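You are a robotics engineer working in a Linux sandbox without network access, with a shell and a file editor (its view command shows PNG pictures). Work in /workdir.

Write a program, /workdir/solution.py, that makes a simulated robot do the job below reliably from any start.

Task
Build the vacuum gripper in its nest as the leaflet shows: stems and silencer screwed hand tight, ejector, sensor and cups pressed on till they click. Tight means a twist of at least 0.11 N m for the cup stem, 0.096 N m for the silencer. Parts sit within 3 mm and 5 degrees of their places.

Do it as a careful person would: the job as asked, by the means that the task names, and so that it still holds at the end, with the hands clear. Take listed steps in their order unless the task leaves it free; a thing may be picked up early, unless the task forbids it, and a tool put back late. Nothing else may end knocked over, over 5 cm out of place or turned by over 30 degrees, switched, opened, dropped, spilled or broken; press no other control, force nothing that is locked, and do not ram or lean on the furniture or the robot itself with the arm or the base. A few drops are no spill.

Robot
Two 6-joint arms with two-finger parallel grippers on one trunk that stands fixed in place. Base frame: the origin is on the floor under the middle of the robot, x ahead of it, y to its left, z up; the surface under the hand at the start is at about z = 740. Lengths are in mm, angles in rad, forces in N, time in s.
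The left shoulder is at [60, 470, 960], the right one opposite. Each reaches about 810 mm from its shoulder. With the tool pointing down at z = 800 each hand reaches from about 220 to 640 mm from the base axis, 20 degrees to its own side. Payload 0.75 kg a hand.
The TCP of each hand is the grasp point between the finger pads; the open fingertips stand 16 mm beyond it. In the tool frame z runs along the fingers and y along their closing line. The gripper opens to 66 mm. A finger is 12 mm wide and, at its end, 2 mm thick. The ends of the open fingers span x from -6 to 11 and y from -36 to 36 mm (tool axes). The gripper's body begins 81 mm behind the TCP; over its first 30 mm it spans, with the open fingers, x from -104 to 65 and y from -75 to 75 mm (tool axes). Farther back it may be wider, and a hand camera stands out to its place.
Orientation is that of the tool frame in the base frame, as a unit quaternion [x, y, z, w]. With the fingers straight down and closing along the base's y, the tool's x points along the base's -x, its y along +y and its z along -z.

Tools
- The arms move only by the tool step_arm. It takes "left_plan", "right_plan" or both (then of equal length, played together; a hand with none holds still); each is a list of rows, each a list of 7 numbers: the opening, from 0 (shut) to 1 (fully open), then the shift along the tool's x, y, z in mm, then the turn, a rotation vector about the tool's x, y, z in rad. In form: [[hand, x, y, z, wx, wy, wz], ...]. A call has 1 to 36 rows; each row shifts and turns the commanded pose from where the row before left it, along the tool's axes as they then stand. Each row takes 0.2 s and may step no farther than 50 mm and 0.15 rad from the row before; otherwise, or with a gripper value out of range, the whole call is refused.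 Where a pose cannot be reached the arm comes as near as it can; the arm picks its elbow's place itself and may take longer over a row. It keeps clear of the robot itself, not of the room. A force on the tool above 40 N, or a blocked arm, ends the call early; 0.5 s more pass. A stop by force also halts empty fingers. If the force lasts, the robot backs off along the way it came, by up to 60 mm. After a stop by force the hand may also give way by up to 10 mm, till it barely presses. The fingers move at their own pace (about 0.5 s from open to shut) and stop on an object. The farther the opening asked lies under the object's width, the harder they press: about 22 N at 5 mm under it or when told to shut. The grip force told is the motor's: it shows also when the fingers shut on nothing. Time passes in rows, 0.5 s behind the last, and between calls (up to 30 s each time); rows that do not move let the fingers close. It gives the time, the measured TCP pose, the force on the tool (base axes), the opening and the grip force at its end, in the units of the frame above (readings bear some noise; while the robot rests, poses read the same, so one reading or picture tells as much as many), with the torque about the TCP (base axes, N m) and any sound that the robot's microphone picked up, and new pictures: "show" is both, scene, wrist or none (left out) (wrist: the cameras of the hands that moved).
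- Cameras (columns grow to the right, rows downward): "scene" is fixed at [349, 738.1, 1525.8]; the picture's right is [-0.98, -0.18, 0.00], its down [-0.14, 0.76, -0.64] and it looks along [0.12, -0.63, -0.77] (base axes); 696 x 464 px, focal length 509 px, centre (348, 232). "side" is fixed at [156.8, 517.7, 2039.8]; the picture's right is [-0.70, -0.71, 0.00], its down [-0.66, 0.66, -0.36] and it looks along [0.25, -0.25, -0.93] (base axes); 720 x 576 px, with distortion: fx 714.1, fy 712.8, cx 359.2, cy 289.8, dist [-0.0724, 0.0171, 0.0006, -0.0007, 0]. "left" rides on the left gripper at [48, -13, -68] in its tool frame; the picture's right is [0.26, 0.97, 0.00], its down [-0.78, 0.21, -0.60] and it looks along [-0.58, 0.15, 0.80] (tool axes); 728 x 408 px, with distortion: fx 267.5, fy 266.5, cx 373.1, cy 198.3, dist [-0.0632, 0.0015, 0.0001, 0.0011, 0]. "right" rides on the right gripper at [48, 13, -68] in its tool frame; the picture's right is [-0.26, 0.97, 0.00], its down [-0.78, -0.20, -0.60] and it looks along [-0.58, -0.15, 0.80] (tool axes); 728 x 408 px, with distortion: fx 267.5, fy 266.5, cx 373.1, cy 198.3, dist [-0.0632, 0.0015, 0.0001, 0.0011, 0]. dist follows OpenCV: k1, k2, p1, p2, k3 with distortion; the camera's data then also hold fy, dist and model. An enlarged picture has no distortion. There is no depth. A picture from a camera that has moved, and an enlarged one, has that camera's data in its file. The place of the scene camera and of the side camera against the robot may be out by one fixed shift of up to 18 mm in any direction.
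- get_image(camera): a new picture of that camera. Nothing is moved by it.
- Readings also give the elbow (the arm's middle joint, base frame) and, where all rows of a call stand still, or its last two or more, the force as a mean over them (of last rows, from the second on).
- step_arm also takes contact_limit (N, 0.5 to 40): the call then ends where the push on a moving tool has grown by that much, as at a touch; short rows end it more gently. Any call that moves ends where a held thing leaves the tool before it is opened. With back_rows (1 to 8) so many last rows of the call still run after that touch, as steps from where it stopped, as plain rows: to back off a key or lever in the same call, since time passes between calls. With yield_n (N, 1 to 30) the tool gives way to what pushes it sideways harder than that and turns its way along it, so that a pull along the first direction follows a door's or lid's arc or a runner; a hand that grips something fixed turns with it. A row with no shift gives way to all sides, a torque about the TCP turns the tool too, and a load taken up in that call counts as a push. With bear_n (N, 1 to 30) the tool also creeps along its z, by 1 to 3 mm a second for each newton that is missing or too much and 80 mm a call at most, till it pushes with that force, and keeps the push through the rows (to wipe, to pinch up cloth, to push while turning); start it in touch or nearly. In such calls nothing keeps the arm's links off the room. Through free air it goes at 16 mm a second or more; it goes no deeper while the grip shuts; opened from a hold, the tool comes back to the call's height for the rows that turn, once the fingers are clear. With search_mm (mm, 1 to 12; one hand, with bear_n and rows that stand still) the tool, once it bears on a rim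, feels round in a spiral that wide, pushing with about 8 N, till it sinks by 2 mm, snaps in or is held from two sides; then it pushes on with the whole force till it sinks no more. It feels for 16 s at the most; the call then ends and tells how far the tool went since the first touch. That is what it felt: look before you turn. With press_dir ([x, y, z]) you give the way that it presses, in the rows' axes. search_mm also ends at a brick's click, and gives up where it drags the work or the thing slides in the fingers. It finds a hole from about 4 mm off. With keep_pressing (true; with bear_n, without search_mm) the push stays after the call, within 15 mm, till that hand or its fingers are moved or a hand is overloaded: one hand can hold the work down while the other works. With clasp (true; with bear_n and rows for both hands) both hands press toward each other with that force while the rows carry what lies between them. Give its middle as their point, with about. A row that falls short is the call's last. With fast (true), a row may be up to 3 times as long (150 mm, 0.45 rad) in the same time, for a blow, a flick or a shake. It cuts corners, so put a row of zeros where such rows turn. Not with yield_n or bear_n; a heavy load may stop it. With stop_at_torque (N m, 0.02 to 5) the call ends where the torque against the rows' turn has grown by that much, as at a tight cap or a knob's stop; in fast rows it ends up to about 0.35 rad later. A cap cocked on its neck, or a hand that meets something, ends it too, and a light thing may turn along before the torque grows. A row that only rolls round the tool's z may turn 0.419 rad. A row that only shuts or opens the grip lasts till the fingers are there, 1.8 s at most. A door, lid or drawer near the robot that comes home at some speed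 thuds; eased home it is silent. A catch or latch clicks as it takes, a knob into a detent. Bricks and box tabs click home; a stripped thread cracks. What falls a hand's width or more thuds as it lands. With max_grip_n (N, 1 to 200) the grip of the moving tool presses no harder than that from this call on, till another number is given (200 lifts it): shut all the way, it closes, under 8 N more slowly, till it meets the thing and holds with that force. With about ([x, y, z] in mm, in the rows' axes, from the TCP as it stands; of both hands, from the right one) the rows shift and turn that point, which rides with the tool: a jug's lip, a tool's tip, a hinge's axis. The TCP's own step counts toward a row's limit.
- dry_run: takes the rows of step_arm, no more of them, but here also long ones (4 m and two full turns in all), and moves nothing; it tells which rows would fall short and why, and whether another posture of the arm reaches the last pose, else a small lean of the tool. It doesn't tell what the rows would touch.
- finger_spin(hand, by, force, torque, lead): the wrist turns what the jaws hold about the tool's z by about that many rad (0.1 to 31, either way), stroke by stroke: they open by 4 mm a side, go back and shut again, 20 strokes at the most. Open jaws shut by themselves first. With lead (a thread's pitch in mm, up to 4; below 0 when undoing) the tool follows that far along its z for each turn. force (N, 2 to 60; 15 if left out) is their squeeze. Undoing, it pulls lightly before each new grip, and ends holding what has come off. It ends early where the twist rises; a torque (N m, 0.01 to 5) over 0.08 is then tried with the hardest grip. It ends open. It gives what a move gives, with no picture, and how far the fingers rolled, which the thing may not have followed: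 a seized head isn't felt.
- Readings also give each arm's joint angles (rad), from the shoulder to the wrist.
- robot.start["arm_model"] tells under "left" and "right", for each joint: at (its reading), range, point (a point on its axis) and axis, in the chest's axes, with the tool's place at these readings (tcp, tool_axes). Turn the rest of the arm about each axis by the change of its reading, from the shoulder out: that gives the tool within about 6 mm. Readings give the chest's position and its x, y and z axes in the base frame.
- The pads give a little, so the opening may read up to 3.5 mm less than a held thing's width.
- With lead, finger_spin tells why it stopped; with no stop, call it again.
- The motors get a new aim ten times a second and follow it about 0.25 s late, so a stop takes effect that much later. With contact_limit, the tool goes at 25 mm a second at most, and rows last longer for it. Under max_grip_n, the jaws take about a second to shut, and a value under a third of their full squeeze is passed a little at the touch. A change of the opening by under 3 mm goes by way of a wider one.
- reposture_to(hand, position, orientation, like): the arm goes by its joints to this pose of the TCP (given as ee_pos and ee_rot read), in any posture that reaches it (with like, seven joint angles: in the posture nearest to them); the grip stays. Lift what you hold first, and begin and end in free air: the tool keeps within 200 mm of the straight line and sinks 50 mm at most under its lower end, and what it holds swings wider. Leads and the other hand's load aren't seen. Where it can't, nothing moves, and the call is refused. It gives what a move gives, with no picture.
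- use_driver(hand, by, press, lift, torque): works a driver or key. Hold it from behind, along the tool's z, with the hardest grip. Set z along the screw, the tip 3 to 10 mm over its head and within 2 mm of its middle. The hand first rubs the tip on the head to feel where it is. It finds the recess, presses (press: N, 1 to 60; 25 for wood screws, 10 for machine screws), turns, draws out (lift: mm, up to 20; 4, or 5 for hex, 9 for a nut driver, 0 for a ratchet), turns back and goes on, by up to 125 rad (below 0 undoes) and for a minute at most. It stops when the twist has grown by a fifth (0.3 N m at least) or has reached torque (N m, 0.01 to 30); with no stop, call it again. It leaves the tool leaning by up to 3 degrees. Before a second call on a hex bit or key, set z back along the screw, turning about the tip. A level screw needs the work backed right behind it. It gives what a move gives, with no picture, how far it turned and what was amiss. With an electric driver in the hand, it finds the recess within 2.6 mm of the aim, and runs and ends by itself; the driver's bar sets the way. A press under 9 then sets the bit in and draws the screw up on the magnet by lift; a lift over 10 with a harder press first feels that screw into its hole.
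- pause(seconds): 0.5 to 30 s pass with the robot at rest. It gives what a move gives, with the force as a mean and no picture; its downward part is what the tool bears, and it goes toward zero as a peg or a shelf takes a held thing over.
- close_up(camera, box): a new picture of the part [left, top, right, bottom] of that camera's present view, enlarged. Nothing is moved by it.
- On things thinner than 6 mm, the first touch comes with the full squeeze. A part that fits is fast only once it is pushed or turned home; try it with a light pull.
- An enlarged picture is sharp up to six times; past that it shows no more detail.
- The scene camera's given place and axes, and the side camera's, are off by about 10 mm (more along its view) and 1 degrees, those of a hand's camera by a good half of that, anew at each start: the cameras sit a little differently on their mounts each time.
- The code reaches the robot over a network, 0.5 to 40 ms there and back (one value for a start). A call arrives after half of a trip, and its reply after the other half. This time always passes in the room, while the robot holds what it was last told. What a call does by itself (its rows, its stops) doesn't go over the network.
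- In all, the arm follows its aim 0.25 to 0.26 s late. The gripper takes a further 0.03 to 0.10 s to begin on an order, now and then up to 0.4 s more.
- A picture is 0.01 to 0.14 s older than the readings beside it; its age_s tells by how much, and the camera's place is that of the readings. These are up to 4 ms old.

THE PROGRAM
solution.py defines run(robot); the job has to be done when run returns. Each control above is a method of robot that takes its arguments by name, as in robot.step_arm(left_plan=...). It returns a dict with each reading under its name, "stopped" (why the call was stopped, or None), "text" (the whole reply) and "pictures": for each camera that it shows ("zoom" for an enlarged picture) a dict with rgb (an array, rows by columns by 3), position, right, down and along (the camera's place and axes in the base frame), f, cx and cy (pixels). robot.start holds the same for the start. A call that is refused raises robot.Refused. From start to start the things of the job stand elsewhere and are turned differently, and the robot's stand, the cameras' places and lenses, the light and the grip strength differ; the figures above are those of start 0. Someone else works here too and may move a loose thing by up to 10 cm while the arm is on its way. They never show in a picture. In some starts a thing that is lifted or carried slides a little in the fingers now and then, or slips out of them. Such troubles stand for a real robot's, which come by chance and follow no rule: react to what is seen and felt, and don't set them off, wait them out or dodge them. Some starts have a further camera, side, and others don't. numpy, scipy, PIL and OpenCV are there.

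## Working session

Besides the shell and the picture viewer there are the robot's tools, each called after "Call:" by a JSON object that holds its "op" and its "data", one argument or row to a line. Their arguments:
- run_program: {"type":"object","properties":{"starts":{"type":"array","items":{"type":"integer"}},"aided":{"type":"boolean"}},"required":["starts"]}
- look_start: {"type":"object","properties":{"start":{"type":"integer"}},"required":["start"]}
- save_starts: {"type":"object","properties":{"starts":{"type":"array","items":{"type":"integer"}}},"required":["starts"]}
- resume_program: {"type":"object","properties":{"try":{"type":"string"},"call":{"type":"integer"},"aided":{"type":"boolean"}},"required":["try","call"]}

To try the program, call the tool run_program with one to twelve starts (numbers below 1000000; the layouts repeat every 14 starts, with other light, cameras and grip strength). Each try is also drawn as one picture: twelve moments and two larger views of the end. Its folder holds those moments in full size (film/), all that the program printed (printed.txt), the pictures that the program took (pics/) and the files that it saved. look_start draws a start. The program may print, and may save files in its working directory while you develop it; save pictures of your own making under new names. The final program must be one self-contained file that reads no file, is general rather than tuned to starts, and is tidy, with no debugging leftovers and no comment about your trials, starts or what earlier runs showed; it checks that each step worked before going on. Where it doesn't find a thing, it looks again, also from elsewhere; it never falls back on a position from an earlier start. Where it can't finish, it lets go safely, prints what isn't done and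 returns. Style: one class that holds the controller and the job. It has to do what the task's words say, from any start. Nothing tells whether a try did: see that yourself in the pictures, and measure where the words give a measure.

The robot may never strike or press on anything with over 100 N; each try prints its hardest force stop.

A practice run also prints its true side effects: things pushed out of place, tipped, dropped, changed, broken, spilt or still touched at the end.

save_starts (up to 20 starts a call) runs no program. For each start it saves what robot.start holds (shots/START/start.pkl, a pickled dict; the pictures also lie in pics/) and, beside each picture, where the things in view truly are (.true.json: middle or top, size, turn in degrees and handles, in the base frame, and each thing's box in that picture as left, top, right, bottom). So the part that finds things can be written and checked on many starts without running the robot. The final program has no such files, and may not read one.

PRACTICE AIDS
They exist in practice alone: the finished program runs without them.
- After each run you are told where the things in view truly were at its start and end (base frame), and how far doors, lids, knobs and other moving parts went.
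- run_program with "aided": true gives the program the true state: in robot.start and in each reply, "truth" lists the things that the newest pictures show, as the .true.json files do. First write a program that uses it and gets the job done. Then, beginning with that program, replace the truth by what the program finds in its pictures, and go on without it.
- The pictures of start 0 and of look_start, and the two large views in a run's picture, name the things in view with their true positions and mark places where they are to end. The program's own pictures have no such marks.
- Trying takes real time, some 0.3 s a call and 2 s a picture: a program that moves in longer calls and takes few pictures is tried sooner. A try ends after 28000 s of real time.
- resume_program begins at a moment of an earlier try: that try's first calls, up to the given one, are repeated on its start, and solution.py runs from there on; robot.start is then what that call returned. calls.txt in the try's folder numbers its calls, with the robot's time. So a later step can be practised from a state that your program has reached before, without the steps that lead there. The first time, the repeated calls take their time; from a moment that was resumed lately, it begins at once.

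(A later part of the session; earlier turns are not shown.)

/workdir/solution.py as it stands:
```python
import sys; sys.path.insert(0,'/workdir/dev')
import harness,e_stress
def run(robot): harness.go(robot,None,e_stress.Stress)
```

Call:
{"op": "run_program", "data": {
  "starts": [0,4,5,8,10,1,7,3,12,11],
  "aided": true
}}

```text
start 0: the program ran to its end; ended at 828 s after 464 calls; force stops 0; side effects: none; picture: runs/048_start0/film.png
truly, at the start (base frame, mm): silencer middle [539.0, 382.0, 770.0], turned -95.0 degrees; ejector cartridge middle [544.0, 436.0, 764.0], turned -95.0 degrees; vacuum sensor middle [535.0, 329.0, 766.0], turned -95.0 degrees; cup stem middle [414.0, 479.0, 771.0], turned -101.0 degrees; cup stem middle [404.0, 432.0, 771.0], turned -101.0 degrees; cup stem middle [395.0, 385.0, 771.0], turned -101.0 degrees; cup stem middle [385.0, 337.0, 771.0], turned -101.0 degrees; suction cup middle [479.0, -10.0, 773.0], turned -76.0 degrees; suction cup middle [495.0, -74.0, 773.0], turned -76.0 degrees; suction cup middle [510.0, -138.0, 773.0], turned -76.0 degrees; suction cup middle [526.0, -202.0, 773.0], turned -76.0 degrees; cup holder middle [502.0, -106.0, 752.0], turned -76.0 degrees; gripper frame middle [524.0, 150.0, 771.0], turned -90.0 degrees; stem holder middle [399.0, 408.0, 749.0], turned -101.0 degrees; fittings holder middle [539.0, 382.0, 749.0], turned -95.0 degrees
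truly, at the end (base frame, mm): silencer middle [539.0, 382.0, 770.0], turned -95.0 degrees; ejector cartridge middle [544.0, 436.0, 764.0], turned -95.0 degrees; vacuum sensor middle [535.0, 329.0, 766.0], turned -95.0 degrees; cup stem middle [518.0, 475.0, 751.0], turned -20.0 degrees; cup stem middle [139.0, 299.0, 751.0], turned 176.0 degrees; cup stem middle [469.0, 261.0, 751.0], turned -18.0 degrees; cup stem middle [378.0, 209.0, 751.0], turned -92.0 degrees; suction cup middle [479.0, -10.0, 773.0], turned -76.0 degrees; suction cup middle [495.0, -74.0, 773.0], turned -76.0 degrees; suction cup middle [510.0, -138.0, 773.0], turned -76.0 degrees; suction cup middle [526.0, -202.0, 773.0], turned -76.0 degrees; stem holder middle [401.0, 410.0, 749.0], turned -107.0 degrees; fittings holder middle [540.0, 382.0, 749.0], turned -95.0 degrees
Trouble: the fingers missed the stem
Trouble: the fingers missed the stem
Trouble: the fingers missed the stem
Trouble: the fingers missed the stem
Trouble: the fingers missed the stem
calls 464 sim 828 real 1250

start 4: the program ran to its end; ended at 908 s after 336 calls; force stops 0; side effects: none; picture: runs/048_start4/film.png
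truly, at the start (base frame, mm): silencer middle [624.0, 415.0, 770.0], turned -90.0 degrees; ejector cartridge middle [624.0, 469.0, 764.0], turned -90.0 degrees; vacuum sensor middle [624.0, 361.0, 766.0], turned -90.0 degrees; cup stem middle [443.0, 463.0, 771.0], turned -59.0 degrees; cup stem middle [468.0, 422.0, 771.0], turned -59.0 degrees; cup stem middle [492.0, 381.0, 771.0], turned -59.0 degrees; cup stem middle [517.0, 340.0, 771.0], turned -59.0 degrees; suction cup middle [373.0, 39.0, 773.0], turned -70.0 degrees; suction cup middle [396.0, -23.0, 773.0], turned -70.0 degrees; suction cup middle [418.0, -86.0, 773.0], turned -70.0 degrees; suction cup middle [441.0, -148.0, 773.0], turned -70.0 degrees; cup holder middle [407.0, -54.0, 752.0], turned -70.0 degrees; stem holder middle [480.0, 401.0, 749.0], turned -59.0 degrees; gripper frame middle [574.0, 150.0, 771.0], turned -90.0 degrees; fittings holder middle [624.0, 415.0, 749.0], turned -90.0 degrees
truly, at the end (base frame, mm): silencer middle [624.0, 415.0, 770.0], turned -90.0 degrees; ejector cartridge middle [624.0, 469.0, 764.0], turned -90.0 degrees; vacuum sensor middle [624.0, 361.0, 766.0], turned -90.0 degrees; cup stem middle [442.0, 463.0, 771.0], turned -59.0 degrees; cup stem middle [467.0, 422.0, 771.0], turned -59.0 degrees; cup stem middle [520.0, 69.0, 751.0], turned 8.0 degrees; cup stem middle [317.0, -26.0, 751.0], turned 59.0 degrees; suction cup middle [373.0, 38.0, 773.0], turned -70.0 degrees; suction cup middle [396.0, -24.0, 773.0], turned -70.0 degrees; suction cup middle [418.0, -86.0, 773.0], turned -70.0 degrees; suction cup middle [441.0, -148.0, 773.0], turned -70.0 degrees; stem holder middle [479.0, 402.0, 749.0], turned -59.0 degrees; fittings holder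 middle [624.0, 415.0, 749.0], turned -90.0 degrees
Trouble: the stem is no longer there
Trouble: the fingers missed the stem
Trouble: the fingers missed the stem
Trouble: the fingers missed the stem
calls 336 sim 908 real 1030

start 5: the program ran to its end; ended at 176 s after 101 calls; force stops 0; side effects: none; picture: runs/048_start5/film.png
truly, at the start (base frame, mm): silencer middle [563.0, 366.0, 770.0], turned -88.0 degrees; ejector cartridge middle [561.0, 420.0, 764.0], turned -88.0 degrees; vacuum sensor middle [565.0, 312.0, 766.0], turned -88.0 degrees; cup stem middle [380.0, 479.0, 771.0], turned -56.0 degrees; cup stem middle [407.0, 440.0, 771.0], turned -56.0 degrees; cup stem middle [434.0, 400.0, 771.0], turned -56.0 degrees; cup stem middle [461.0, 360.0, 771.0], turned -56.0 degrees; suction cup middle [563.0, 0.0, 773.0], turned -83.0 degrees; suction cup middle [571.0, -66.0, 773.0], turned -83.0 degrees; suction cup middle [580.0, -131.0, 773.0], turned -83.0 degrees; suction cup middle [588.0, -196.0, 773.0], turned -83.0 degrees; stem holder middle [421.0, 420.0, 749.0], turned -56.0 degrees; gripper frame middle [524.0, 150.0, 771.0], turned -90.0 degrees; fittings holder middle [563.0, 366.0, 749.0], turned -88.0 degrees; cup holder middle [576.0, -98.0, 752.0], turned -83.0 degrees
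truly, at the end (base frame, mm): silencer middle [563.0, 366.0, 770.0], turned -88.0 degrees; ejector cartridge middle [561.0, 420.0, 764.0], turned -88.0 degrees; vacuum sensor middle [565.0, 312.0, 766.0], turned -88.0 degrees; cup stem middle [380.0, 479.0, 771.0], turned -56.0 degrees; cup stem middle [407.0, 440.0, 770.0], turned -56.0 degrees; cup stem middle [434.0, 400.0, 770.0], turned -56.0 degrees; cup stem middle [603.0, 256.0, 751.0], turned 166.0 degrees; suction cup middle [563.0, 0.0, 773.0], turned -83.0 degrees; suction cup middle [571.0, -66.0, 773.0], turned -83.0 degrees; suction cup middle [580.0, -131.0, 773.0], turned -83.0 degrees; suction cup middle [588.0, -196.0, 773.0], turned -83.0 degrees; stem holder middle [421.0, 420.0, 749.0], turned -56.0 degrees; fittings holder middle [563.0, 366.0, 749.0], turned -88.0 degrees
Trouble: the stem is no longer there
Trouble: the stem is no longer there
Trouble: the fingers missed the stem
calls 101 sim 176 real 344

start 8: the program ran to its end; ended at 1365 s after 871 calls; force stops 0; side effects: vg stem2 was dropped, not set down; vg stem0 was dropped, not set down; picture: runs/048_start8/film.png
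truly, at the start (base frame, mm): silencer middle [596.0, 383.0, 770.0], turned -89.0 degrees; ejector cartridge middle [594.0, 437.0, 764.0], turned -89.0 degrees; vacuum sensor middle [597.0, 329.0, 766.0], turned -89.0 degrees; cup stem middle [496.0, 443.0, 771.0], turned -103.0 degrees; cup stem middle [485.0, 397.0, 771.0], turned -103.0 degrees; cup stem middle [474.0, 350.0, 771.0], turned -103.0 degrees; cup stem middle [463.0, 303.0, 771.0], turned -103.0 degrees; suction cup middle [506.0, -37.0, 773.0], turned -103.0 degrees; suction cup middle [491.0, -101.0, 773.0], turned -103.0 degrees; suction cup middle [476.0, -166.0, 773.0], turned -103.0 degrees; suction cup middle [462.0, -230.0, 773.0], turned -103.0 degrees; cup holder middle [484.0, -134.0, 752.0], turned -103.0 degrees; stem holder middle [479.0, 373.0, 749.0], turned -103.0 degrees; gripper frame middle [574.0, 150.0, 771.0], turned -90.0 degrees; fittings holder middle [596.0, 383.0, 749.0], turned -89.0 degrees
truly, at the end (base frame, mm): 
Trouble: the stem is not seen in the fingers
Trouble: the cup is no longer there
Trouble: the fingers missed the stem
calls 871 sim 1365 real 1991

start 10: the program ran to its end; ended at 1763 s after 793 calls; force stops 0; side effects: none; picture: runs/048_start10/film.png
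truly, at the start (base frame, mm): silencer middle [613.0, 367.0, 770.0], turned -55.0 degrees; ejector cartridge middle [582.0, 411.0, 764.0], turned -55.0 degrees; vacuum sensor middle [644.0, 322.0, 766.0], turned -55.0 degrees; cup stem middle [383.0, 393.0, 771.0], turned -78.0 degrees; cup stem middle [393.0, 346.0, 771.0], turned -78.0 degrees; cup stem middle [403.0, 299.0, 771.0], turned -78.0 degrees; cup stem middle [413.0, 252.0, 771.0], turned -78.0 degrees; suction cup middle [408.0, 97.0, 773.0], turned -89.0 degrees; suction cup middle [409.0, 31.0, 773.0], turned -89.0 degrees; suction cup middle [410.0, -35.0, 773.0], turned -89.0 degrees; suction cup middle [411.0, -101.0, 773.0], turned -89.0 degrees; cup holder middle [409.0, -2.0, 752.0], turned -89.0 degrees; stem holder middle [398.0, 323.0, 749.0], turned -78.0 degrees; gripper frame middle [574.0, 150.0, 771.0], turned -90.0 degrees
truly, at the end (base frame, mm): silencer middle [613.0, 367.0, 770.0], turned -55.0 degrees; ejector cartridge middle [582.0, 411.0, 764.0], turned -55.0 degrees; vacuum sensor middle [644.0, 322.0, 766.0], turned -55.0 degrees; cup stem middle [383.0, 394.0, 771.0], turned -78.0 degrees; cup stem middle [393.0, 347.0, 771.0], turned -78.0 degrees; cup stem middle [333.0, 239.0, 751.0], turned -133.0 degrees; cup stem middle [320.0, 3.0, 751.0], turned -119.0 degrees; suction cup middle [531.0, 68.0, 807.0], turned -123.0 degrees; suction cup middle [259.0, 100.0, 755.0], turned -160.0 degrees; suction cup middle [300.0, -63.0, 754.0], turned -62.0 degrees; suction cup middle [307.0, 78.0, 754.0], turned -108.0 degrees; stem holder middle [398.0, 324.0, 749.0], turned -78.0 degrees; fittings holder middle [613.0, 367.0, 749.0], turned -55.0 degrees
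Trouble: the fingers missed the stem
Trouble: the fingers missed the stem
Trouble: the fingers missed the stem
Trouble: the cup is not seen in the fingers
Trouble: the cup is no longer there
Trouble: no cup is found within reach
Trouble: the cup is no longer there
calls 793 sim 1763 real 2203

start 1: the program ran to its end; ended at 1271 s after 581 calls; force stops 0; side effects: none; picture: runs/048_start1/film.png
truly, at the start (base frame, mm): silencer middle [630.0, 419.0, 770.0], turned -104.0 degrees; ejector cartridge middle [643.0, 472.0, 764.0], turned -104.0 degrees; vacuum sensor middle [617.0, 367.0, 766.0], turned -104.0 degrees; cup stem middle [455.0, 468.0, 771.0], turned -82.0 degrees; cup stem middle [462.0, 421.0, 771.0], turned -82.0 degrees; cup stem middle [468.0, 373.0, 771.0], turned -82.0 degrees; cup stem middle [475.0, 326.0, 771.0], turned -82.0 degrees; suction cup middle [596.0, -34.0, 773.0], turned -107.0 degrees; suction cup middle [576.0, -97.0, 773.0], turned -107.0 degrees; suction cup middle [557.0, -160.0, 773.0], turned -107.0 degrees; suction cup middle [537.0, -223.0, 773.0], turned -107.0 degrees; stem holder middle [465.0, 397.0, 749.0], turned -82.0 degrees; cup holder middle [566.0, -128.0, 752.0], turned -107.0 degrees; gripper frame middle [524.0, 150.0, 771.0], turned -90.0 degrees; fittings holder middle [630.0, 419.0, 749.0], turned -104.0 degrees; leaflet middle [753.0, 99.0, 873.0], turned -87.0 degrees
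truly, at the end (base frame, mm): silencer middle [534.0, 220.0, 803.0], turned -44.0 degrees; ejector cartridge middle [959.0, 441.0, 750.0], turned -11.0 degrees; vacuum sensor middle [642.0, 149.0, 749.0], turned 41.0 degrees; cup stem middle [455.0, 468.0, 771.0], turned -82.0 degrees; cup stem middle [462.0, 421.0, 771.0], turned -82.0 degrees; cup stem middle [468.0, 374.0, 771.0], turned -82.0 degrees; cup stem middle [483.0, 316.0, 779.0], turned -58.0 degrees; suction cup middle [596.0, -34.0, 773.0], turned -107.0 degrees; suction cup middle [576.0, -97.0, 773.0], turned -107.0 degrees; suction cup middle [557.0, -160.0, 773.0], turned -107.0 degrees; suction cup middle [537.0, -223.0, 773.0], turned -107.0 degrees; stem holder middle [465.0, 397.0, 749.0], turned -82.0 degrees; fittings holder middle [640.0, 424.0, 749.0], turned -107.0 degrees
Trouble: the sensor is no longer there
Trouble: the sensor is no longer there
Trouble: the sensor is no longer there
Trouble: the fingers missed the silencer
Trouble: the ejector is no longer there
Trouble: the ejector is no longer there
Trouble: the ejector is no longer there
calls 581 sim 1271 real 2136

start 7: the program ran to its end; ended at 1112 s after 455 calls; force stops 0; side effects: none; picture: runs/048_start7/film.png
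truly, at the start (base frame, mm): silencer middle [556.0, 320.0, 770.0], turned -115.0 degrees; ejector cartridge middle [579.0, 369.0, 764.0], turned -115.0 degrees; vacuum sensor middle [534.0, 271.0, 766.0], turned -115.0 degrees; cup stem middle [358.0, 303.0, 771.0], turned -56.0 degrees; cup stem middle [385.0, 263.0, 771.0], turned -56.0 degrees; cup stem middle [411.0, 223.0, 771.0], turned -56.0 degrees; cup stem middle [438.0, 183.0, 771.0], turned -56.0 degrees; suction cup middle [416.0, -57.0, 773.0], turned -73.0 degrees; suction cup middle [435.0, -120.0, 773.0], turned -73.0 degrees; suction cup middle [454.0, -183.0, 773.0], turned -73.0 degrees; suction cup middle [472.0, -247.0, 773.0], turned -73.0 degrees; cup holder middle [444.0, -152.0, 752.0], turned -73.0 degrees; stem holder middle [398.0, 243.0, 749.0], turned -56.0 degrees; gripper frame middle [574.0, 100.0, 771.0], turned -90.0 degrees; fittings holder middle [556.0, 320.0, 749.0], turned -115.0 degrees
truly, at the end (base frame, mm): silencer middle [630.0, 318.0, 749.0], turned -93.0 degrees; ejector cartridge middle [635.0, 266.0, 758.0], turned -28.0 degrees; vacuum sensor middle [530.0, 263.0, 767.0], turned 102.0 degrees; cup stem middle [357.0, 304.0, 771.0], turned -59.0 degrees; cup stem middle [383.0, 264.0, 771.0], turned -58.0 degrees; cup stem middle [509.0, 224.0, 751.0], turned -129.0 degrees; cup stem middle [561.0, 176.0, 805.0], turned -43.0 degrees; suction cup middle [416.0, -57.0, 773.0], turned -73.0 degrees; suction cup middle [435.0, -120.0, 773.0], turned -73.0 degrees; suction cup middle [454.0, -183.0, 773.0], turned -73.0 degrees; suction cup middle [472.0, -247.0, 773.0], turned -73.0 degrees; stem holder middle [395.0, 243.0, 749.0], turned -59.0 degrees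; fittings holder middle [555.0, 321.0, 749.0], turned -116.0 degrees; cup holder middle [444.0, -152.0, 752.0], turned -73.0 degrees
Trouble: the ejector is no longer there
Trouble: the ejector is no longer there
Trouble: the ejector is no longer there
calls 455 sim 1112 real 2012

start 3: the program ran to its end; ended at 1584 s after 724 calls; force stops 0; side effects: none; picture: runs/048_start3/film.png
truly, at the start (base frame, mm): silencer middle [550.0, 431.0, 770.0], turned -74.0 degrees; ejector cartridge middle [535.0, 483.0, 764.0], turned -74.0 degrees; vacuum sensor middle [565.0, 379.0, 766.0], turned -74.0 degrees; cup stem middle [381.0, 489.0, 771.0], turned -64.0 degrees; cup stem middle [402.0, 446.0, 771.0], turned -64.0 degrees; cup stem middle [424.0, 403.0, 771.0], turned -64.0 degrees; cup stem middle [445.0, 360.0, 771.0], turned -64.0 degrees; suction cup middle [608.0, -63.0, 773.0], turned -105.0 degrees; suction cup middle [591.0, -127.0, 773.0], turned -105.0 degrees; suction cup middle [574.0, -190.0, 773.0], turned -105.0 degrees; suction cup middle [557.0, -254.0, 773.0], turned -105.0 degrees; stem holder middle [413.0, 425.0, 749.0], turned -64.0 degrees; fittings holder middle [550.0, 431.0, 749.0], turned -74.0 degrees; gripper frame middle [524.0, 150.0, 771.0], turned -90.0 degrees
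truly, at the end (base frame, mm): silencer middle [576.0, 476.0, 749.0], turned 12.0 degrees; ejector cartridge middle [540.0, 328.0, 758.0], turned -159.0 degrees; vacuum sensor middle [314.0, 2.0, 749.0], turned -116.0 degrees; cup stem middle [381.0, 490.0, 771.0], turned -64.0 degrees; cup stem middle [402.0, 447.0, 771.0], turned -64.0 degrees; cup stem middle [360.0, 293.0, 751.0], turned -167.0 degrees; cup stem middle [571.0, 187.0, 759.0], turned -131.0 degrees; suction cup middle [467.0, -212.0, 755.0], turned 89.0 degrees; suction cup middle [409.0, 192.0, 755.0], turned 1.0 degrees; suction cup middle [256.0, 51.0, 755.0], turned -146.0 degrees; suction cup middle [557.0, -254.0, 773.0], turned -105.0 degrees; stem holder middle [413.0, 425.0, 749.0], turned -64.0 degrees; fittings holder middle [549.0, 431.0, 749.0], turned -74.0 degrees
Trouble: the fingers missed the sensor
Trouble: the fingers missed the sensor
Trouble: the fingers missed the sensor
calls 724 sim 1584 real 2018

start 12: the program ran to its end; ended at 1577 s after 707 calls; force stops 0; side effects: none; picture: runs/048_start12/film.png
truly, at the start (base frame, mm): silencer middle [529.0, 343.0, 770.0], turned -90.0 degrees; ejector cartridge middle [530.0, 397.0, 764.0], turned -90.0 degrees; vacuum sensor middle [529.0, 289.0, 766.0], turned -90.0 degrees; cup stem middle [376.0, 478.0, 771.0], turned -104.0 degrees; cup stem middle [365.0, 432.0, 771.0], turned -104.0 degrees; cup stem middle [353.0, 385.0, 771.0], turned -104.0 degrees; cup stem middle [342.0, 338.0, 771.0], turned -104.0 degrees; suction cup middle [529.0, -31.0, 773.0], turned -82.0 degrees; suction cup middle [539.0, -96.0, 773.0], turned -82.0 degrees; suction cup middle [548.0, -162.0, 773.0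], turned -82.0 degrees; suction cup middle [558.0, -227.0, 773.0], turned -82.0 degrees; cup holder middle [543.0, -129.0, 752.0], turned -82.0 degrees; stem holder middle [359.0, 408.0, 749.0], turned -104.0 degrees; gripper frame middle [524.0, 150.0, 771.0], turned -90.0 degrees; fittings holder middle [529.0, 343.0, 749.0], turned -90.0 degrees; leaflet middle [753.0, 83.0, 873.0], turned -82.0 degrees
truly, at the end (base frame, mm): silencer middle [442.0, 366.0, 749.0], turned -127.0 degrees; ejector cartridge middle [309.0, 90.0, 751.0], turned -37.0 degrees; vacuum sensor middle [319.0, -9.0, 749.0], turned 63.0 degrees; cup stem middle [376.0, 478.0, 771.0], turned -104.0 degrees; cup stem middle [365.0, 432.0, 771.0], turned -104.0 degrees; cup stem middle [362.0, 408.0, 769.0], turned 130.0 degrees; cup stem middle [294.0, 330.0, 751.0], turned -98.0 degrees; suction cup middle [411.0, -1.0, 754.0], turned 1.0 degrees; suction cup middle [477.0, 18.0, 754.0], turned -151.0 degrees; suction cup middle [548.0, -161.0, 773.0], turned -82.0 degrees; suction cup middle [558.0, -227.0, 773.0], turned -82.0 degrees; stem holder middle [359.0, 408.0, 749.0], turned -104.0 degrees; fittings holder middle [528.0, 343.0, 749.0], turned -90.0 degrees
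Trouble: the sensor is no longer there
Trouble: the fingers missed the sensor
Trouble: the fingers missed the sensor
calls 707 sim 1577 real 2052

start 11: the program ran to its end; ended at 1239 s after 496 calls; force stops 0; side effects: none; picture: runs/048_start11/film.png
truly, at the start (base frame, mm): silencer middle [617.0, 443.0, 770.0], turned -109.0 degrees; ejector cartridge middle [635.0, 494.0, 764.0], turned -109.0 degrees; vacuum sensor middle [600.0, 392.0, 766.0], turned -109.0 degrees; cup stem middle [457.0, 489.0, 771.0], turned -78.0 degrees; cup stem middle [467.0, 442.0, 771.0], turned -78.0 degrees; cup stem middle [477.0, 395.0, 771.0], turned -78.0 degrees; cup stem middle [487.0, 348.0, 771.0], turned -78.0 degrees; suction cup middle [363.0, 5.0, 773.0], turned -72.0 degrees; suction cup middle [384.0, -58.0, 773.0], turned -72.0 degrees; suction cup middle [405.0, -120.0, 773.0], turned -72.0 degrees; suction cup middle [426.0, -183.0, 773.0], turned -72.0 degrees; cup holder middle [394.0, -89.0, 752.0], turned -72.0 degrees; gripper frame middle [524.0, 200.0, 771.0], turned -90.0 degrees; stem holder middle [472.0, 419.0, 749.0], turned -78.0 degrees
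truly, at the end (base frame, mm): silencer middle [656.0, 140.0, 749.0], turned -147.0 degrees; ejector cartridge middle [536.0, 317.0, 751.0], turned -103.0 degrees; vacuum sensor middle [631.0, 286.0, 749.0], turned 176.0 degrees; cup stem middle [459.0, 489.0, 769.0], turned -136.0 degrees; cup stem middle [488.0, 343.0, 768.0], turned -145.0 degrees; cup stem middle [489.0, 164.0, 764.0], turned -69.0 degrees; cup stem middle [557.0, 296.0, 751.0], turned -116.0 degrees; suction cup middle [363.0, 5.0, 773.0], turned -72.0 degrees; suction cup middle [384.0, -58.0, 773.0], turned -72.0 degrees; suction cup middle [405.0, -120.0, 773.0], turned -72.0 degrees; suction cup middle [426.0, -183.0, 773.0], turned -72.0 degrees; stem holder middle [475.0, 412.0, 749.0], turned -80.0 degrees; fittings holder middle [618.0, 443.0, 749.0], turned -109.0 degrees; gripper frame middle [524.0, 200.0, 771.0], turned -90.0 degrees
Trouble: the fingers missed the stem
Trouble: the stem is no longer there
Trouble: the left arm stopped: the silencer has left the fingers
Trouble: the silencer is no longer there
Trouble: the silencer is no longer there
Trouble: the ejector is no longer there
Trouble: the ejector is no longer there
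Trouble: the fingers missed the ejector
calls 496 sim 1239 real 2208
```

```bash
cd /workdir; cp dev/frozen_1.py solution.py; for k in 0 5 4; do echo "=== $k"; grep -v -E "guide|fingers .*\[|senses|held real|  mouth|press|calibrated|nothing at|recover" runs/048_start$k/dev.txt | cut -c1-185; done
```

```text
=== 0
#31 t40 CYCLE stem real 73
#38 t49  identify left stem [532.4 377.6 773.0] stem:0.28/1.31/146 sile:0.72/2.72/262 False [395, 385, 771] y-101 t0 z[750, 791]
#39 t49  identify left stem [410.4 474.6 773.0] stem:0.42/2.13/142 sile:0.28/1.51/68 False [414, 479, 771] y-101 t0 z[750, 791]
#40 t49  identify left stem [536.9 431.3 773.0] stem:0.58/3.34/241 sile:0.25/2.51/90 [533.7 430.8 776.2] tilt 180 head 0 [414, 479, 771] y-101 t0 z[750, 791]
#40 t49  put aside left
#43 t73  put aside -> False
#47 t81  identify left stem [377.2 333.6 773.0] stem:0.79/4.13/415 sile:0.39/2.43/134 [378.9 333.2 770.6] tilt 0 head 0 [385, 337, 771] y-101 t0 z[750, 791]
#47 t81  take left own 25 lean 25 turn 48
#58 t94  taken w 20.8 stem:0.75/2.64/357 stem:0.74/3.32/326 [-0.2 -0.1 -2.2 0.3 0.9 -0.2] [-1.7 -0.1 -0.9] [383, 338, 825] y-102 t1 z[805, 846]
#61 t98 DROPPED stem f 0.00 [386.3 329.4 823.8]
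#63 t102 CYCLE stem real 198
#67 t106  identify left stem [386.6 380.7 773.0] stem:0.79/3.54/433 sile:0.42/2.14/153 [388.0 381.0 770.2] tilt 0 head 0 [394, 385, 771] y-102 t0 z[750, 791]
#67 t106  take left own 5 lean 5 turn -52
#77 t118  taken w 20.6 stem:0.81/3.13/408 stem:0.77/3.21/338 [0.7 -0.0 -0.4 -0.1 0.4 0.0] [-0.7 -1.0 -0.7] [395, 385, 826] y-102 t0 z[805, 846]
#80 t123    !! step_arm thud None
#80 t123 DROPPED stem f 0.44 [419.6 211.1 874.6]
#80 t123 CYCLE stem real 238
#84 t126  identify left stem [442.0 259.2 773.0] stem:0.58/2.76/291 sile:0.44/2.20/153 [453.4 258.2 748.5] tilt 89 head 67 [460, 264, 751] y-22 t90 z[736, 766]
#84 t126  put aside left
#87 t143  take left own 55 lean -34 turn 120
#96 t156  taken w 25.9 stem:0.67/3.04/304 None None [459, 264, 751] y-22 t90 z[736, 766]
#96 t156 TROUBLE the fingers missed the stem
#102 t167  identify left stem [449.2 259.5 773.0] stem:0.66/2.88/335 sile:0.40/2.39/147 [458.3 256.0 750.8] tilt 91 head 68 [466, 261, 751] y-20 t90 z[737, 764]
#102 t167  put aside left
#105 t186  take left own 50 lean -41 turn 122
#113 t198  taken w 25.6 stem:0.67/2.64/362 None None [465, 261, 751] y-20 t90 z[737, 764]
#113 t198 TROUBLE the fingers missed the stem
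#119 t208  identify left stem [448.2 254.4 773.0] stem:0.53/2.52/220 sile:0.47/1.99/163 [456.8 257.7 754.7] tilt 143 head 35 [465, 261, 751] y-20 t90 z[737, 764]
#122 t227  leaning [456.8 257.7 754.7] tilt 143 head 35 -> [456.8 257.7 754.7] tilt 143 head 35 stem:0.44/2.32/193 [465, 261, 751] y-20 t90 z[737, 764]
#122 t227  put aside left
#122 t227  put aside -> False
#126 t235  identify left stem [396.7 427.4 773.0] stem:0.76/2.82/392 sile:0.35/1.50/126 [398.0 428.1 771.4] tilt 0 head 0 [404, 432, 771] y-102 t0 z[750, 791]
#126 t235  take left own 0 lean 0 turn 52
#137 t247  taken w 20.8 stem:0.77/2.56/401 stem:0.78/2.85/353 [-1.2 0.0 -1.4 0.2 -0.2 -0.0] [-0.7 0.4 -1.3] [404, 432, 826] y-102 t0 z[805, 846]
#140 t252    !! step_arm thud None
#140 t252 DROPPED stem f 0.42 [455.1 292.2 884.6]
#140 t252 CYCLE stem real 484
#144 t255  identify left stem [476.5 292.4 773.0] stem:0.63/2.43/302 sile:0.38/1.51/137 [488.9 288.6 751.7] tilt 90 head -1 [496, 294, 751] y-90 t90 z[736, 766]
#144 t255  put aside left
#147 t272  take left own 55 lean -0 turn -67
#156 t283  taken w 40.2 stem:0.68/2.46/283 stem:0.76/3.14/250 [0.6 -0.1 -0.6 0.1 0.0 0.1] [-0.6 -1.0 -1.8] [497, 293, 805] y-90 t90 z[790, 821]
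#169 t301  set down [380.0 0.0 751.0] tilt 90 head 150 stem:0.77/3.24/254
#169 t301  put aside -> True
#172 t306  identify left stem [375.8 -3.1 773.0] stem:0.71/2.61/380 sile:0.42/1.80/152 [379.1 -10.5 751.0] tilt 91 head 150 [389, -4, 751] y60 t90 z[737, 765]
#172 t306  take left own 55 lean -36 turn -154
#183 t328  taken w 20.6 stem:0.66/2.74/298 stem:0.74/3.57/264 [1.3 -0.2 -1.0 0.2 0.2 -0.3] [-1.9 0.5 -0.2] [389, -3, 806] y60 t90 z[792, 820]
#186 t341 DROPPED stem f 0.10 [386.7 328.7 868.4]
#186 t341 CYCLE stem real 619
#190 t345  identify left stem [414.2 338.5 773.0] stem:0.62/2.47/300 sile:0.32/1.31/117 [427.2 336.0 752.2] tilt 90 head 13 [435, 341, 751] y-76 t90 z[738, 765]
#190 t345  put aside left
#193 t356  take left own 87 lean -0 turn -57
#205 t370  taken w 40.2 stem:0.66/2.30/274 stem:0.70/3.38/234 [0.5 -0.1 0.4 -0.5 -0.0 0.8] [0.2 -1.2 -2.1] [435, 341, 803] y-75 t90 z[789, 816]
#217 t387  set down [380.0 0.0 751.0] tilt 90 head 150 stem:0.72/3.30/234
#217 t387  put aside -> True
#220 t392  identify left stem [379.0 2.8 773.0] stem:0.69/2.57/370 sile:0.40/1.83/146 [382.9 -4.3 750.2] tilt 90 head 149 [392, 2, 751] y60 t90 z[737, 764]
#220 t392  put aside left
#223 t404  take left own 90 lean -0 turn -155
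#233 t418  taken w 20.3 stem:0.62/2.49/293 stem:0.74/3.84/222 [-0.7 -0.0 -0.7 0.0 -0.1 0.0] [-2.0 0.8 0.2] [392, 1, 805] y59 t90 z[791, 818]
#248 t435  set down [400.0 60.0 751.0] tilt 90 head 165 stem:0.77/3.34/232
#248 t435  put aside -> True
#251 t440  identify left stem [398.7 63.5 773.0] stem:0.73/2.68/389 sile:0.46/1.70/160 [403.1 56.7 750.9] tilt 90 head 165 [412, 62, 751] y76 t90 z[737, 764]
#251 t440  take left own 50 lean -40 turn -144
#264 t465  taken w 20.3 stem:0.69/2.67/375 stem:0.72/3.56/318 [0.7 -0.1 -1.3 0.6 -0.1 -0.7] [-2.3 -0.0 -1.5] [411, 63, 806] y74 t90 z[792, 819]
#266 t473 DROPPED stem f 0.60 [494.2 180.1 872.8]
#266 t473 CYCLE stem real 791
#270 t478  identify left stem [453.2 254.4 773.0] stem:0.56/2.66/232 sile:0.45/3.42/119 False [465, 261, 751] y-20 t90 z[737, 764]
#271 t478  identify left stem [445.9 295.6 773.0] stem:0.67/2.44/331 sile:0.31/1.81/96 [451.0 300.3 751.3] tilt 90 head 13 [458, 305, 751] y103 t90 z[738, 764]
#271 t478  put aside left
#274 t496  take left own -93 lean -0 turn -53
#286 t509  taken w 40.2 stem:0.62/2.46/259 stem:0.67/3.30/219 [0.2 -0.0 -0.9 0.4 -0.0 0.0] [-0.2 -0.7 -1.4] [459, 305, 805] y103 t91 z[792, 819]
#298 t526  set down [380.0 0.0 751.0] tilt 90 head 150 stem:0.69/3.21/224
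#298 t526  put aside -> True
#301 t530  identify left stem [377.0 5.1 773.0] stem:0.69/2.61/369 sile:0.42/1.90/147 [381.0 -1.9 750.5] tilt 91 head 150 [391, 4, 751] y-120 t90 z[737, 764]
#301 t530  take left own 55 lean -36 turn -155
#313 t554  taken w 20.5 stem:0.68/2.94/307 stem:0.76/3.82/250 [-0.1 -0.1 -0.6 0.3 0.3 -0.5] [-1.8 0.9 -0.6] [389, 5, 805] y-121 t90 z[791, 819]
#315 t567    ?? ['left hand out of reach, approached as far as the arm can: row 21 (row 21: joint 6 at its end (1 is at the shoulder); short by 22.0 mm and 0.0 rad)']
#316 t568 DROPPED stem f 0.00 [381.2 329.6 836.7]
#318 t571 CYCLE stem real 921
#322 t576  identify left stem [388.0 328.7 773.0] stem:0.85/3.82/446 sile:0.36/1.93/130 [387.3 329.8 777.5] tilt 0 head 0 [393, 334, 778] y130 t0 z[758, 799]
#322 t576  take left own 0 lean 0 turn 0
#333 t587  taken w 20.8 stem:0.64/2.42/334 stem:0.76/3.60/340 [-0.1 0.1 -0.5 -0.7 -0.2 0.0] [-1.1 -0.2 0.7] [394, 335, 833] y130 t1 z[812, 854]
#336 t593 DROPPED stem f 0.00 [367.2 335.2 820.6]
#338 t596 CYCLE stem real 949
#342 t600  identify left stem [431.5 400.1 773.0] stem:0.71/2.56/373 sile:0.33/1.52/123 [446.0 401.2 750.0] tilt 90 head -174 [452, 406, 751] y-84 t90 z[739, 763]
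#342 t600  put aside left
#345 t612  take left own 90 lean 0 turn -164
#355 t626  taken w 20.6 stem:0.58/2.53/276 stem:0.75/3.08/242 [-0.3 -0.1 -1.0 -0.0 -0.3 -0.4] [-2.2 -0.4 0.9] [452, 406, 806] y-83 t90 z[793, 818]
#370 t643  set down [380.0 0.0 751.0] tilt 90 head 150 stem:0.73/3.42/239
#370 t643  put aside -> True
#373 t649  identify left stem [382.4 8.7 773.0] stem:0.67/2.50/357 sile:0.40/1.77/144 [386.7 2.0 750.4] tilt 91 head 150 [396, 8, 751] y-119 t90 z[735, 766]
#373 t649  take left own 55 lean -36 turn -155
#387 t674  taken w 20.5 stem:0.68/2.78/306 stem:0.75/3.68/255 [0.9 -0.0 -1.2 -0.5 0.3 0.7] [-2.4 0.3 0.4] [394, 9, 805] y-123 t90 z[790, 821]
#390 t687 DROPPED stem f 0.00 [381.4 332.4 799.5]
#392 t691 CYCLE stem real 1080
#396 t696  identify left stem [380.5 329.2 773.0] stem:0.80/3.95/421 sile:0.45/2.16/157 [379.6 330.2 777.8] tilt 0 head 0 [386, 334, 779] y73 t0 z[758, 799]
#396 t696  take left own 25 lean 25 turn -44
#408 t709  taken w 20.5 stem:0.75/3.00/360 stem:0.74/3.36/316 [-0.0 0.1 -0.4 -0.7 0.1 0.3] [-0.6 -0.3 0.8] [389, 335, 834] y73 t0 z[813, 854]
#411 t716 DROPPED stem f 0.00 [369.5 338.7 798.9]
#413 t721 CYCLE stem real 1115
#417 t725  identify left stem [442.4 265.1 773.0] stem:0.60/2.39/321 sile:0.25/1.60/91 [457.4 257.2 752.0] tilt 90 head 69 [465, 261, 751] y-20 t90 z[737, 764]
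#417 t725  put aside left
#420 t739  take left own 55 lean -35 turn 122
#427 t750  taken w 25.8 stem:0.70/3.08/351 None None [466, 261, 751] y-19 t90 z[738, 764]
#427 t750 TROUBLE the fingers missed the stem
#433 t761  identify left stem [449.3 259.6 773.0] stem:0.61/2.69/321 sile:0.41/2.27/148 [458.6 256.0 751.1] tilt 90 head 70 [466, 261, 751] y-19 t90 z[737, 764]
#433 t761  put aside left
#436 t773  take left own 55 lean -35 turn 123
#444 t785  taken w 25.8 stem:0.67/2.96/360 None None [468, 261, 751] y-18 t90 z[737, 764]
#444 t785 TROUBLE the fingers missed the stem
#450 t795  identify left stem [450.2 254.5 773.0] stem:0.69/2.62/342 sile:0.37/2.03/126 [459.9 256.9 751.6] tilt 90 head 71 [468, 261, 751] y-18 t90 z[737, 764]
#450 t795  put aside left
#453 t806  take left own 55 lean -35 turn 125
#460 t818  taken w 25.8 stem:0.72/3.06/381 None None [468, 261, 751] y-18 t90 z[737, 764]
#460 t818 TROUBLE the fingers missed the stem
#460 t818 GAVE UP
=== 5
#34 t42 CYCLE stem real 76
#44 t54  identify left stem [559.2 342.8 773.0] stem:0.25/1.33/107 sile:0.71/2.42/265 False [461, 360, 771] y-56 t0 z[750, 791]
#45 t54  identify left stem [456.6 340.2 773.0] stem:0.75/4.00/418 sile:0.34/3.02/106 [457.0 340.3 771.5] tilt 0 head 0 [461, 360, 771] y-56 t0 z[750, 791]
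#45 t54  take left own 30 lean 30 turn -36
#56 t68  taken w 20.6 stem:0.67/2.32/321 stem:0.71/2.77/307 [1.3 0.3 0.4 -1.1 0.7 0.7] [-0.9 0.6 1.4] [462, 359, 826] y-56 t0 z[806, 847]
#59 t73 DROPPED stem f 0.40 [492.3 218.4 868.2]
#59 t73 CYCLE stem real 131
#63 t76  identify left stem [573.9 232.0 773.0] stem:0.63/1.83/336 sile:0.25/0.96/91 [587.6 228.4 753.9] tilt 90 head 102 [597, 253, 751] y-166 t90 z[739, 763]
#63 t76  put aside left
#66 t94  take left own 99 lean 9 turn 62
#69 t100  taken w 56.0 stem:0.31/0.90/151 None None [597, 253, 751] y-166 t90 z[739, 763]
#69 t100 TROUBLE the stem is no longer there
#75 t108  identify left stem [579.9 231.5 773.0] stem:0.64/1.99/343 sile:0.30/1.19/110 [587.9 228.2 754.0] tilt 91 head 101 [597, 253, 751] y-166 t90 z[739, 763]
#75 t108  put aside left
#78 t124  take left own 99 lean 9 turn 61
#81 t129  taken w 56.0 stem:0.29/0.98/137 None None [597, 253, 751] y-166 t90 z[739, 763]
#81 t129 TROUBLE the stem is no longer there
#87 t136  identify left stem [579.1 230.9 773.0] stem:0.62/2.11/345 sile:0.38/1.81/138 [588.4 228.8 752.3] tilt 90 head 102 [597, 253, 751] y-166 t90 z[739, 763]
#87 t136  put aside left
#90 t155  take left own -90 lean -0 turn -119
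#97 t164  taken w 26.6 stem:0.61/1.98/315 None None [597, 257, 751] y167 t90 z[738, 764]
#97 t164 TROUBLE the fingers missed the stem
#97 t164 GAVE UP
=== 4
#31 t39 CYCLE stem real 75
#38 t48  identify left stem [492.0 388.1 773.0] stem:0.83/3.63/459 sile:0.44/2.15/161 [494.1 387.9 768.8] tilt 0 head 0 [492, 381, 771] y-59 t0 z[750, 791]
#38 t48  take left own 40 lean 40 turn -36
#47 t61  taken w 20.2 stem:0.73/2.65/348 stem:0.72/3.35/302 [-0.5 0.1 -0.4 -0.5 -0.4 0.4] [-1.4 0.5 0.5] [491, 379, 827] y-59 t0 z[806, 848]
#50 t66 DROPPED stem f 0.00 [501.6 391.9 813.3]
#52 t70 CYCLE stem real 128
#56 t74  identify left stem [506.3 390.3 773.0] stem:0.84/3.50/442 sile:0.41/1.70/149 [505.9 391.0 776.4] tilt 0 head 0 [504, 384, 779] y-59 t0 z[758, 799]
#56 t74  take left own 15 lean 15 turn -24
#66 t86  taken w 20.6 stem:0.80/2.90/393 stem:0.78/3.64/339 [1.6 -0.0 -0.1 -0.1 0.6 0.0] [-0.6 -0.0 0.3] [503, 383, 833] y-60 t0 z[812, 853]
#69 t90 DROPPED stem f 0.00 [490.8 374.7 828.9]
#71 t94 CYCLE stem real 171
#75 t97  identify left stem [493.7 377.5 773.0] stem:0.75/3.55/395 sile:0.34/1.95/123 [492.7 377.9 776.8] tilt 0 head 0 [491, 371, 779] y-72 t0 z[758, 799]
#75 t97  take left own 15 lean 15 turn -8
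#85 t109  taken w 20.4 stem:0.76/2.87/375 stem:0.74/3.43/320 [-0.5 -0.2 -0.8 0.6 0.2 -0.2] [-0.6 0.3 0.2] [490, 371, 833] y-72 t0 z[812, 853]
#88 t113    !! step_arm thud None
#88 t113 DROPPED stem f 0.63 [511.4 197.5 861.7]
#88 t113 CYCLE stem real 209
#92 t117  identify left stem [467.5 185.3 773.0] stem:0.52/2.61/220 sile:0.38/1.99/131 [480.1 181.4 754.1] tilt 139 head -15 [467, 172, 751] y-82 t90 z[736, 767]
#95 t137  leaning [480.1 181.4 754.1] tilt 139 head -15 -> [478.2 184.1 755.2] tilt 147 head -57 stem:0.57/3.00/239 [467, 172, 751] y-82 t90 z[736, 767]
#95 t137  put aside left
#98 t143  take left own 140 lean -7 turn -23
#101 t146  taken w 56.0 stem:0.34/1.56/140 None None [467, 172, 751] y-82 t90 z[736, 767]
#101 t146 TROUBLE the stem is no longer there
#107 t153  identify left stem [463.9 184.5 773.0] stem:0.71/2.21/379 sile:0.32/1.27/118 [471.1 178.6 749.3] tilt 90 head -171 [467, 172, 751] y-82 t90 z[736, 767]
#107 t153  take left own 50 lean -40 turn -136
#116 t178  taken w 20.3 stem:0.65/2.28/331 stem:0.67/3.15/271 [-1.0 -0.0 0.7 0.2 -0.2 -0.3] [-2.1 0.7 0.2] [465, 173, 805] y-82 t90 z[789, 820]
#118 t186    !! step_arm thud None
#118 t186 DROPPED stem f 0.50 [501.7 310.2 885.5]
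#118 t186 CYCLE stem real 377
#122 t193  identify left stem [516.9 346.9 773.0] stem:0.78/3.40/411 sile:0.46/1.88/158 [519.2 347.1 769.1] tilt 0 head 0 [517, 340, 771] y-59 t0 z[750, 791]
#122 t193  take left own 40 lean 40 turn -28
#133 t206  taken w 20.2 stem:0.72/2.58/341 stem:0.74/3.25/304 [-1.5 -0.0 -1.1 0.0 0.1 -0.0] [-1.3 0.6 -0.1] [517, 339, 827] y-59 t1 z[806, 847]
#136 t211 DROPPED stem f 0.00 [478.9 392.2 790.8]
#138 t215 CYCLE stem real 422
#142 t219  identify left stem [478.1 391.8 773.0] stem:0.82/3.85/439 sile:0.45/2.32/157 [476.9 392.1 777.0] tilt 0 head 0 [475, 385, 779] y-62 t0 z[758, 799]
#142 t219  take left own 15 lean 15 turn -52
#152 t231  taken w 20.7 stem:0.77/2.83/378 stem:0.82/3.47/362 [0.7 -0.3 0.5 1.1 0.5 -0.3] [-0.6 0.3 0.2] [476, 386, 833] y-61 t0 z[813, 854]
#155 t235    !! step_arm thud None
#155 t235 DROPPED stem f 0.72 [588.7 277.9 865.9]
#155 t235 CYCLE stem real 456
#159 t238  identify left stem [597.1 280.7 773.0] stem:0.59/2.00/288 sile:0.33/1.20/119 [609.2 277.8 750.1] tilt 90 head 1 [606, 270, 751] y-90 t90 z[736, 766]
#159 t238  put aside left
#162 t248  take left own 112 lean -9 turn 110
#171 t262  taken w 40.0 stem:0.67/2.70/330 stem:0.76/3.50/348 [-1.0 -0.0 0.2 0.6 -0.0 0.4] [-1.0 1.2 -0.8] [608, 270, 805] y-87 t89 z[789, 820]
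#188 t287  set down [320.0 -20.0 751.0] tilt 90 head 150 stem:0.75/2.74/342
#188 t287  put aside -> True
#191 t290  identify left stem [320.6 -14.5 773.0] stem:0.71/2.46/380 sile:0.41/1.82/149 [323.8 -22.2 748.1] tilt 90 head 149 [317, -26, 751] y59 t90 z[737, 764]
#191 t290  take left own 50 lean -40 turn -149
#193 t305    ?? ["left hand out of reach, approached as far as the arm can: row 28 (row 28: the arm would meet the robot's body; short by 20.0 mm and 0.0 rad)"]
#195 t307    ?? ["left hand out of reach, approached as far as the arm can: row 1 (row 1: the arm would meet the robot's body; short by 13.0 mm and 0.0 rad)"]
#210 t360    ?? ["left hand out of reach, approached as far as the arm can: row 9 (row 9: the arm would meet the robot's body; short by 3.0 mm and 0.07 rad)"]
#213 t372    ?? ['left hand out of reach, approached as far as the arm can: row 1 (row 1: joint 6 at its end (1 is at the shoulder); short by 7.0 mm and 0.052 rad)']
#214 t373    ?? ['left hand out of reach, approached as far as the arm can: row 1 (row 1: joint 6 at its end (1 is at the shoulder); short by 13.0 mm and 0.017 rad)']
#227 t451  taken w 0.0 stem:0.65/2.43/339 None None [317, -26, 751] y59 t90 z[737, 764]
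#227 t451 TROUBLE the fingers missed the stem
#229 t453    ?? ['left hand out of reach, approached as far as the arm can: row 4 (row 4: joint 6 at its end (1 is at the shoulder); short by 14.0 mm and 0.0 rad)']
#234 t464  identify left stem [319.5 -13.5 773.0] stem:0.74/2.28/395 sile:0.42/1.64/154 [323.4 -21.8 749.2] tilt 91 head 150 [317, -26, 751] y59 t90 z[737, 764]
#234 t464  take left own 50 lean -41 turn -149
#236 t480    ?? ["left hand out of reach, approached as far as the arm can: row 27 (row 27: the arm would meet the robot's body; short by 6.0 mm and 0.0 rad)"]
#238 t481    ?? ["left hand out of reach, approached as far as the arm can: row 1 (row 1: the arm would meet the robot's body; short by 5.0 mm and 0.0 rad)"]
#250 t528    ?? ['left hand out of reach, approached as far as the arm can: row 1 (row 1: joint 6 at its end (1 is at the shoulder); short by 12.0 mm and 0.017 rad)']
#253 t546    ?? ["left hand out of reach, approached as far as the arm can: row 23 (row 23: the arm would meet the robot's body; short by 1.0 mm and 0.087 rad)"]
#258 t565    ?? ['left hand out of reach, approached as far as the arm can: row 3 (row 3: joint 6 at its end (1 is at the shoulder); short by 8.0 mm and 0.052 rad)']
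#260 t567    ?? ['left hand out of reach, approached as far as the arm can: row 1 (row 1: joint 6 at its end (1 is at the shoulder); short by 35.0 mm and 0.017 rad)']
#273 t650    ?? ['left hand out of reach, approached as far as the arm can: row 5 (row 5: joint 6 at its end (1 is at the shoulder); short by 22.0 mm and 0.122 rad)']
#276 t664    ?? ['left hand out of reach, approached as far as the arm can: row 2 (row 2: joint 6 at its end (1 is at the shoulder); short by 13.0 mm and 0.07 rad)']
#287 t730    ?? ['left hand out of reach, approached as far as the arm can: row 6 (row 6: joint 5 at its end (1 is at the shoulder); short by 11.0 mm and 0.035 rad)']
#290 t742  taken w 0.0 stem:0.68/2.38/350 None None [317, -26, 751] y59 t90 z[737, 764]
#290 t742 TROUBLE the fingers missed the stem
#295 t751  identify left stem [316.0 -17.0 773.0] stem:0.68/2.22/362 sile:0.47/1.56/169 [323.9 -21.1 749.7] tilt 90 head 150 [317, -26, 751] y59 t90 z[737, 764]
#295 t751  take left own 50 lean -40 turn -148
#297 t768    ?? ["left hand out of reach, approached as far as the arm can: row 30 (row 30: the arm would meet the robot's body; short by 4.0 mm and 0.0 rad)"]
#299 t769    ?? ["left hand out of reach, approached as far as the arm can: row 1 (row 1: the arm would meet the robot's body; short by 8.0 mm and 0.0 rad)"]
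#314 t824    ?? ["left hand out of reach, approached as far as the arm can: row 10 (row 10: the arm would meet the robot's body; short by 3.0 mm and 0.07 rad)"]
#317 t837    ?? ['left hand out of reach, approached as far as the arm can: row 1 (row 1: joint 6 at its end (1 is at the shoulder); short by 14.0 mm and 0.105 rad)']
#329 t892  taken w 0.0 stem:0.68/2.42/351 None None [317, -26, 751] y59 t90 z[737, 764]
#329 t892 TROUBLE the fingers missed the stem
#329 t892 GAVE UP
#331 t895    ?? ['left hand out of reach, approached as far as the arm can: row 6 (row 6: joint 6 at its end (1 is at the shoulder); short by 5.0 mm and 0.017 rad)']
#333 t896    ?? ['left hand out of reach, approached as far as the arm can: row 2 (row 2: joint 6 at its end (1 is at the shoulder); short by 27.0 mm and 0.07 rad)']
```

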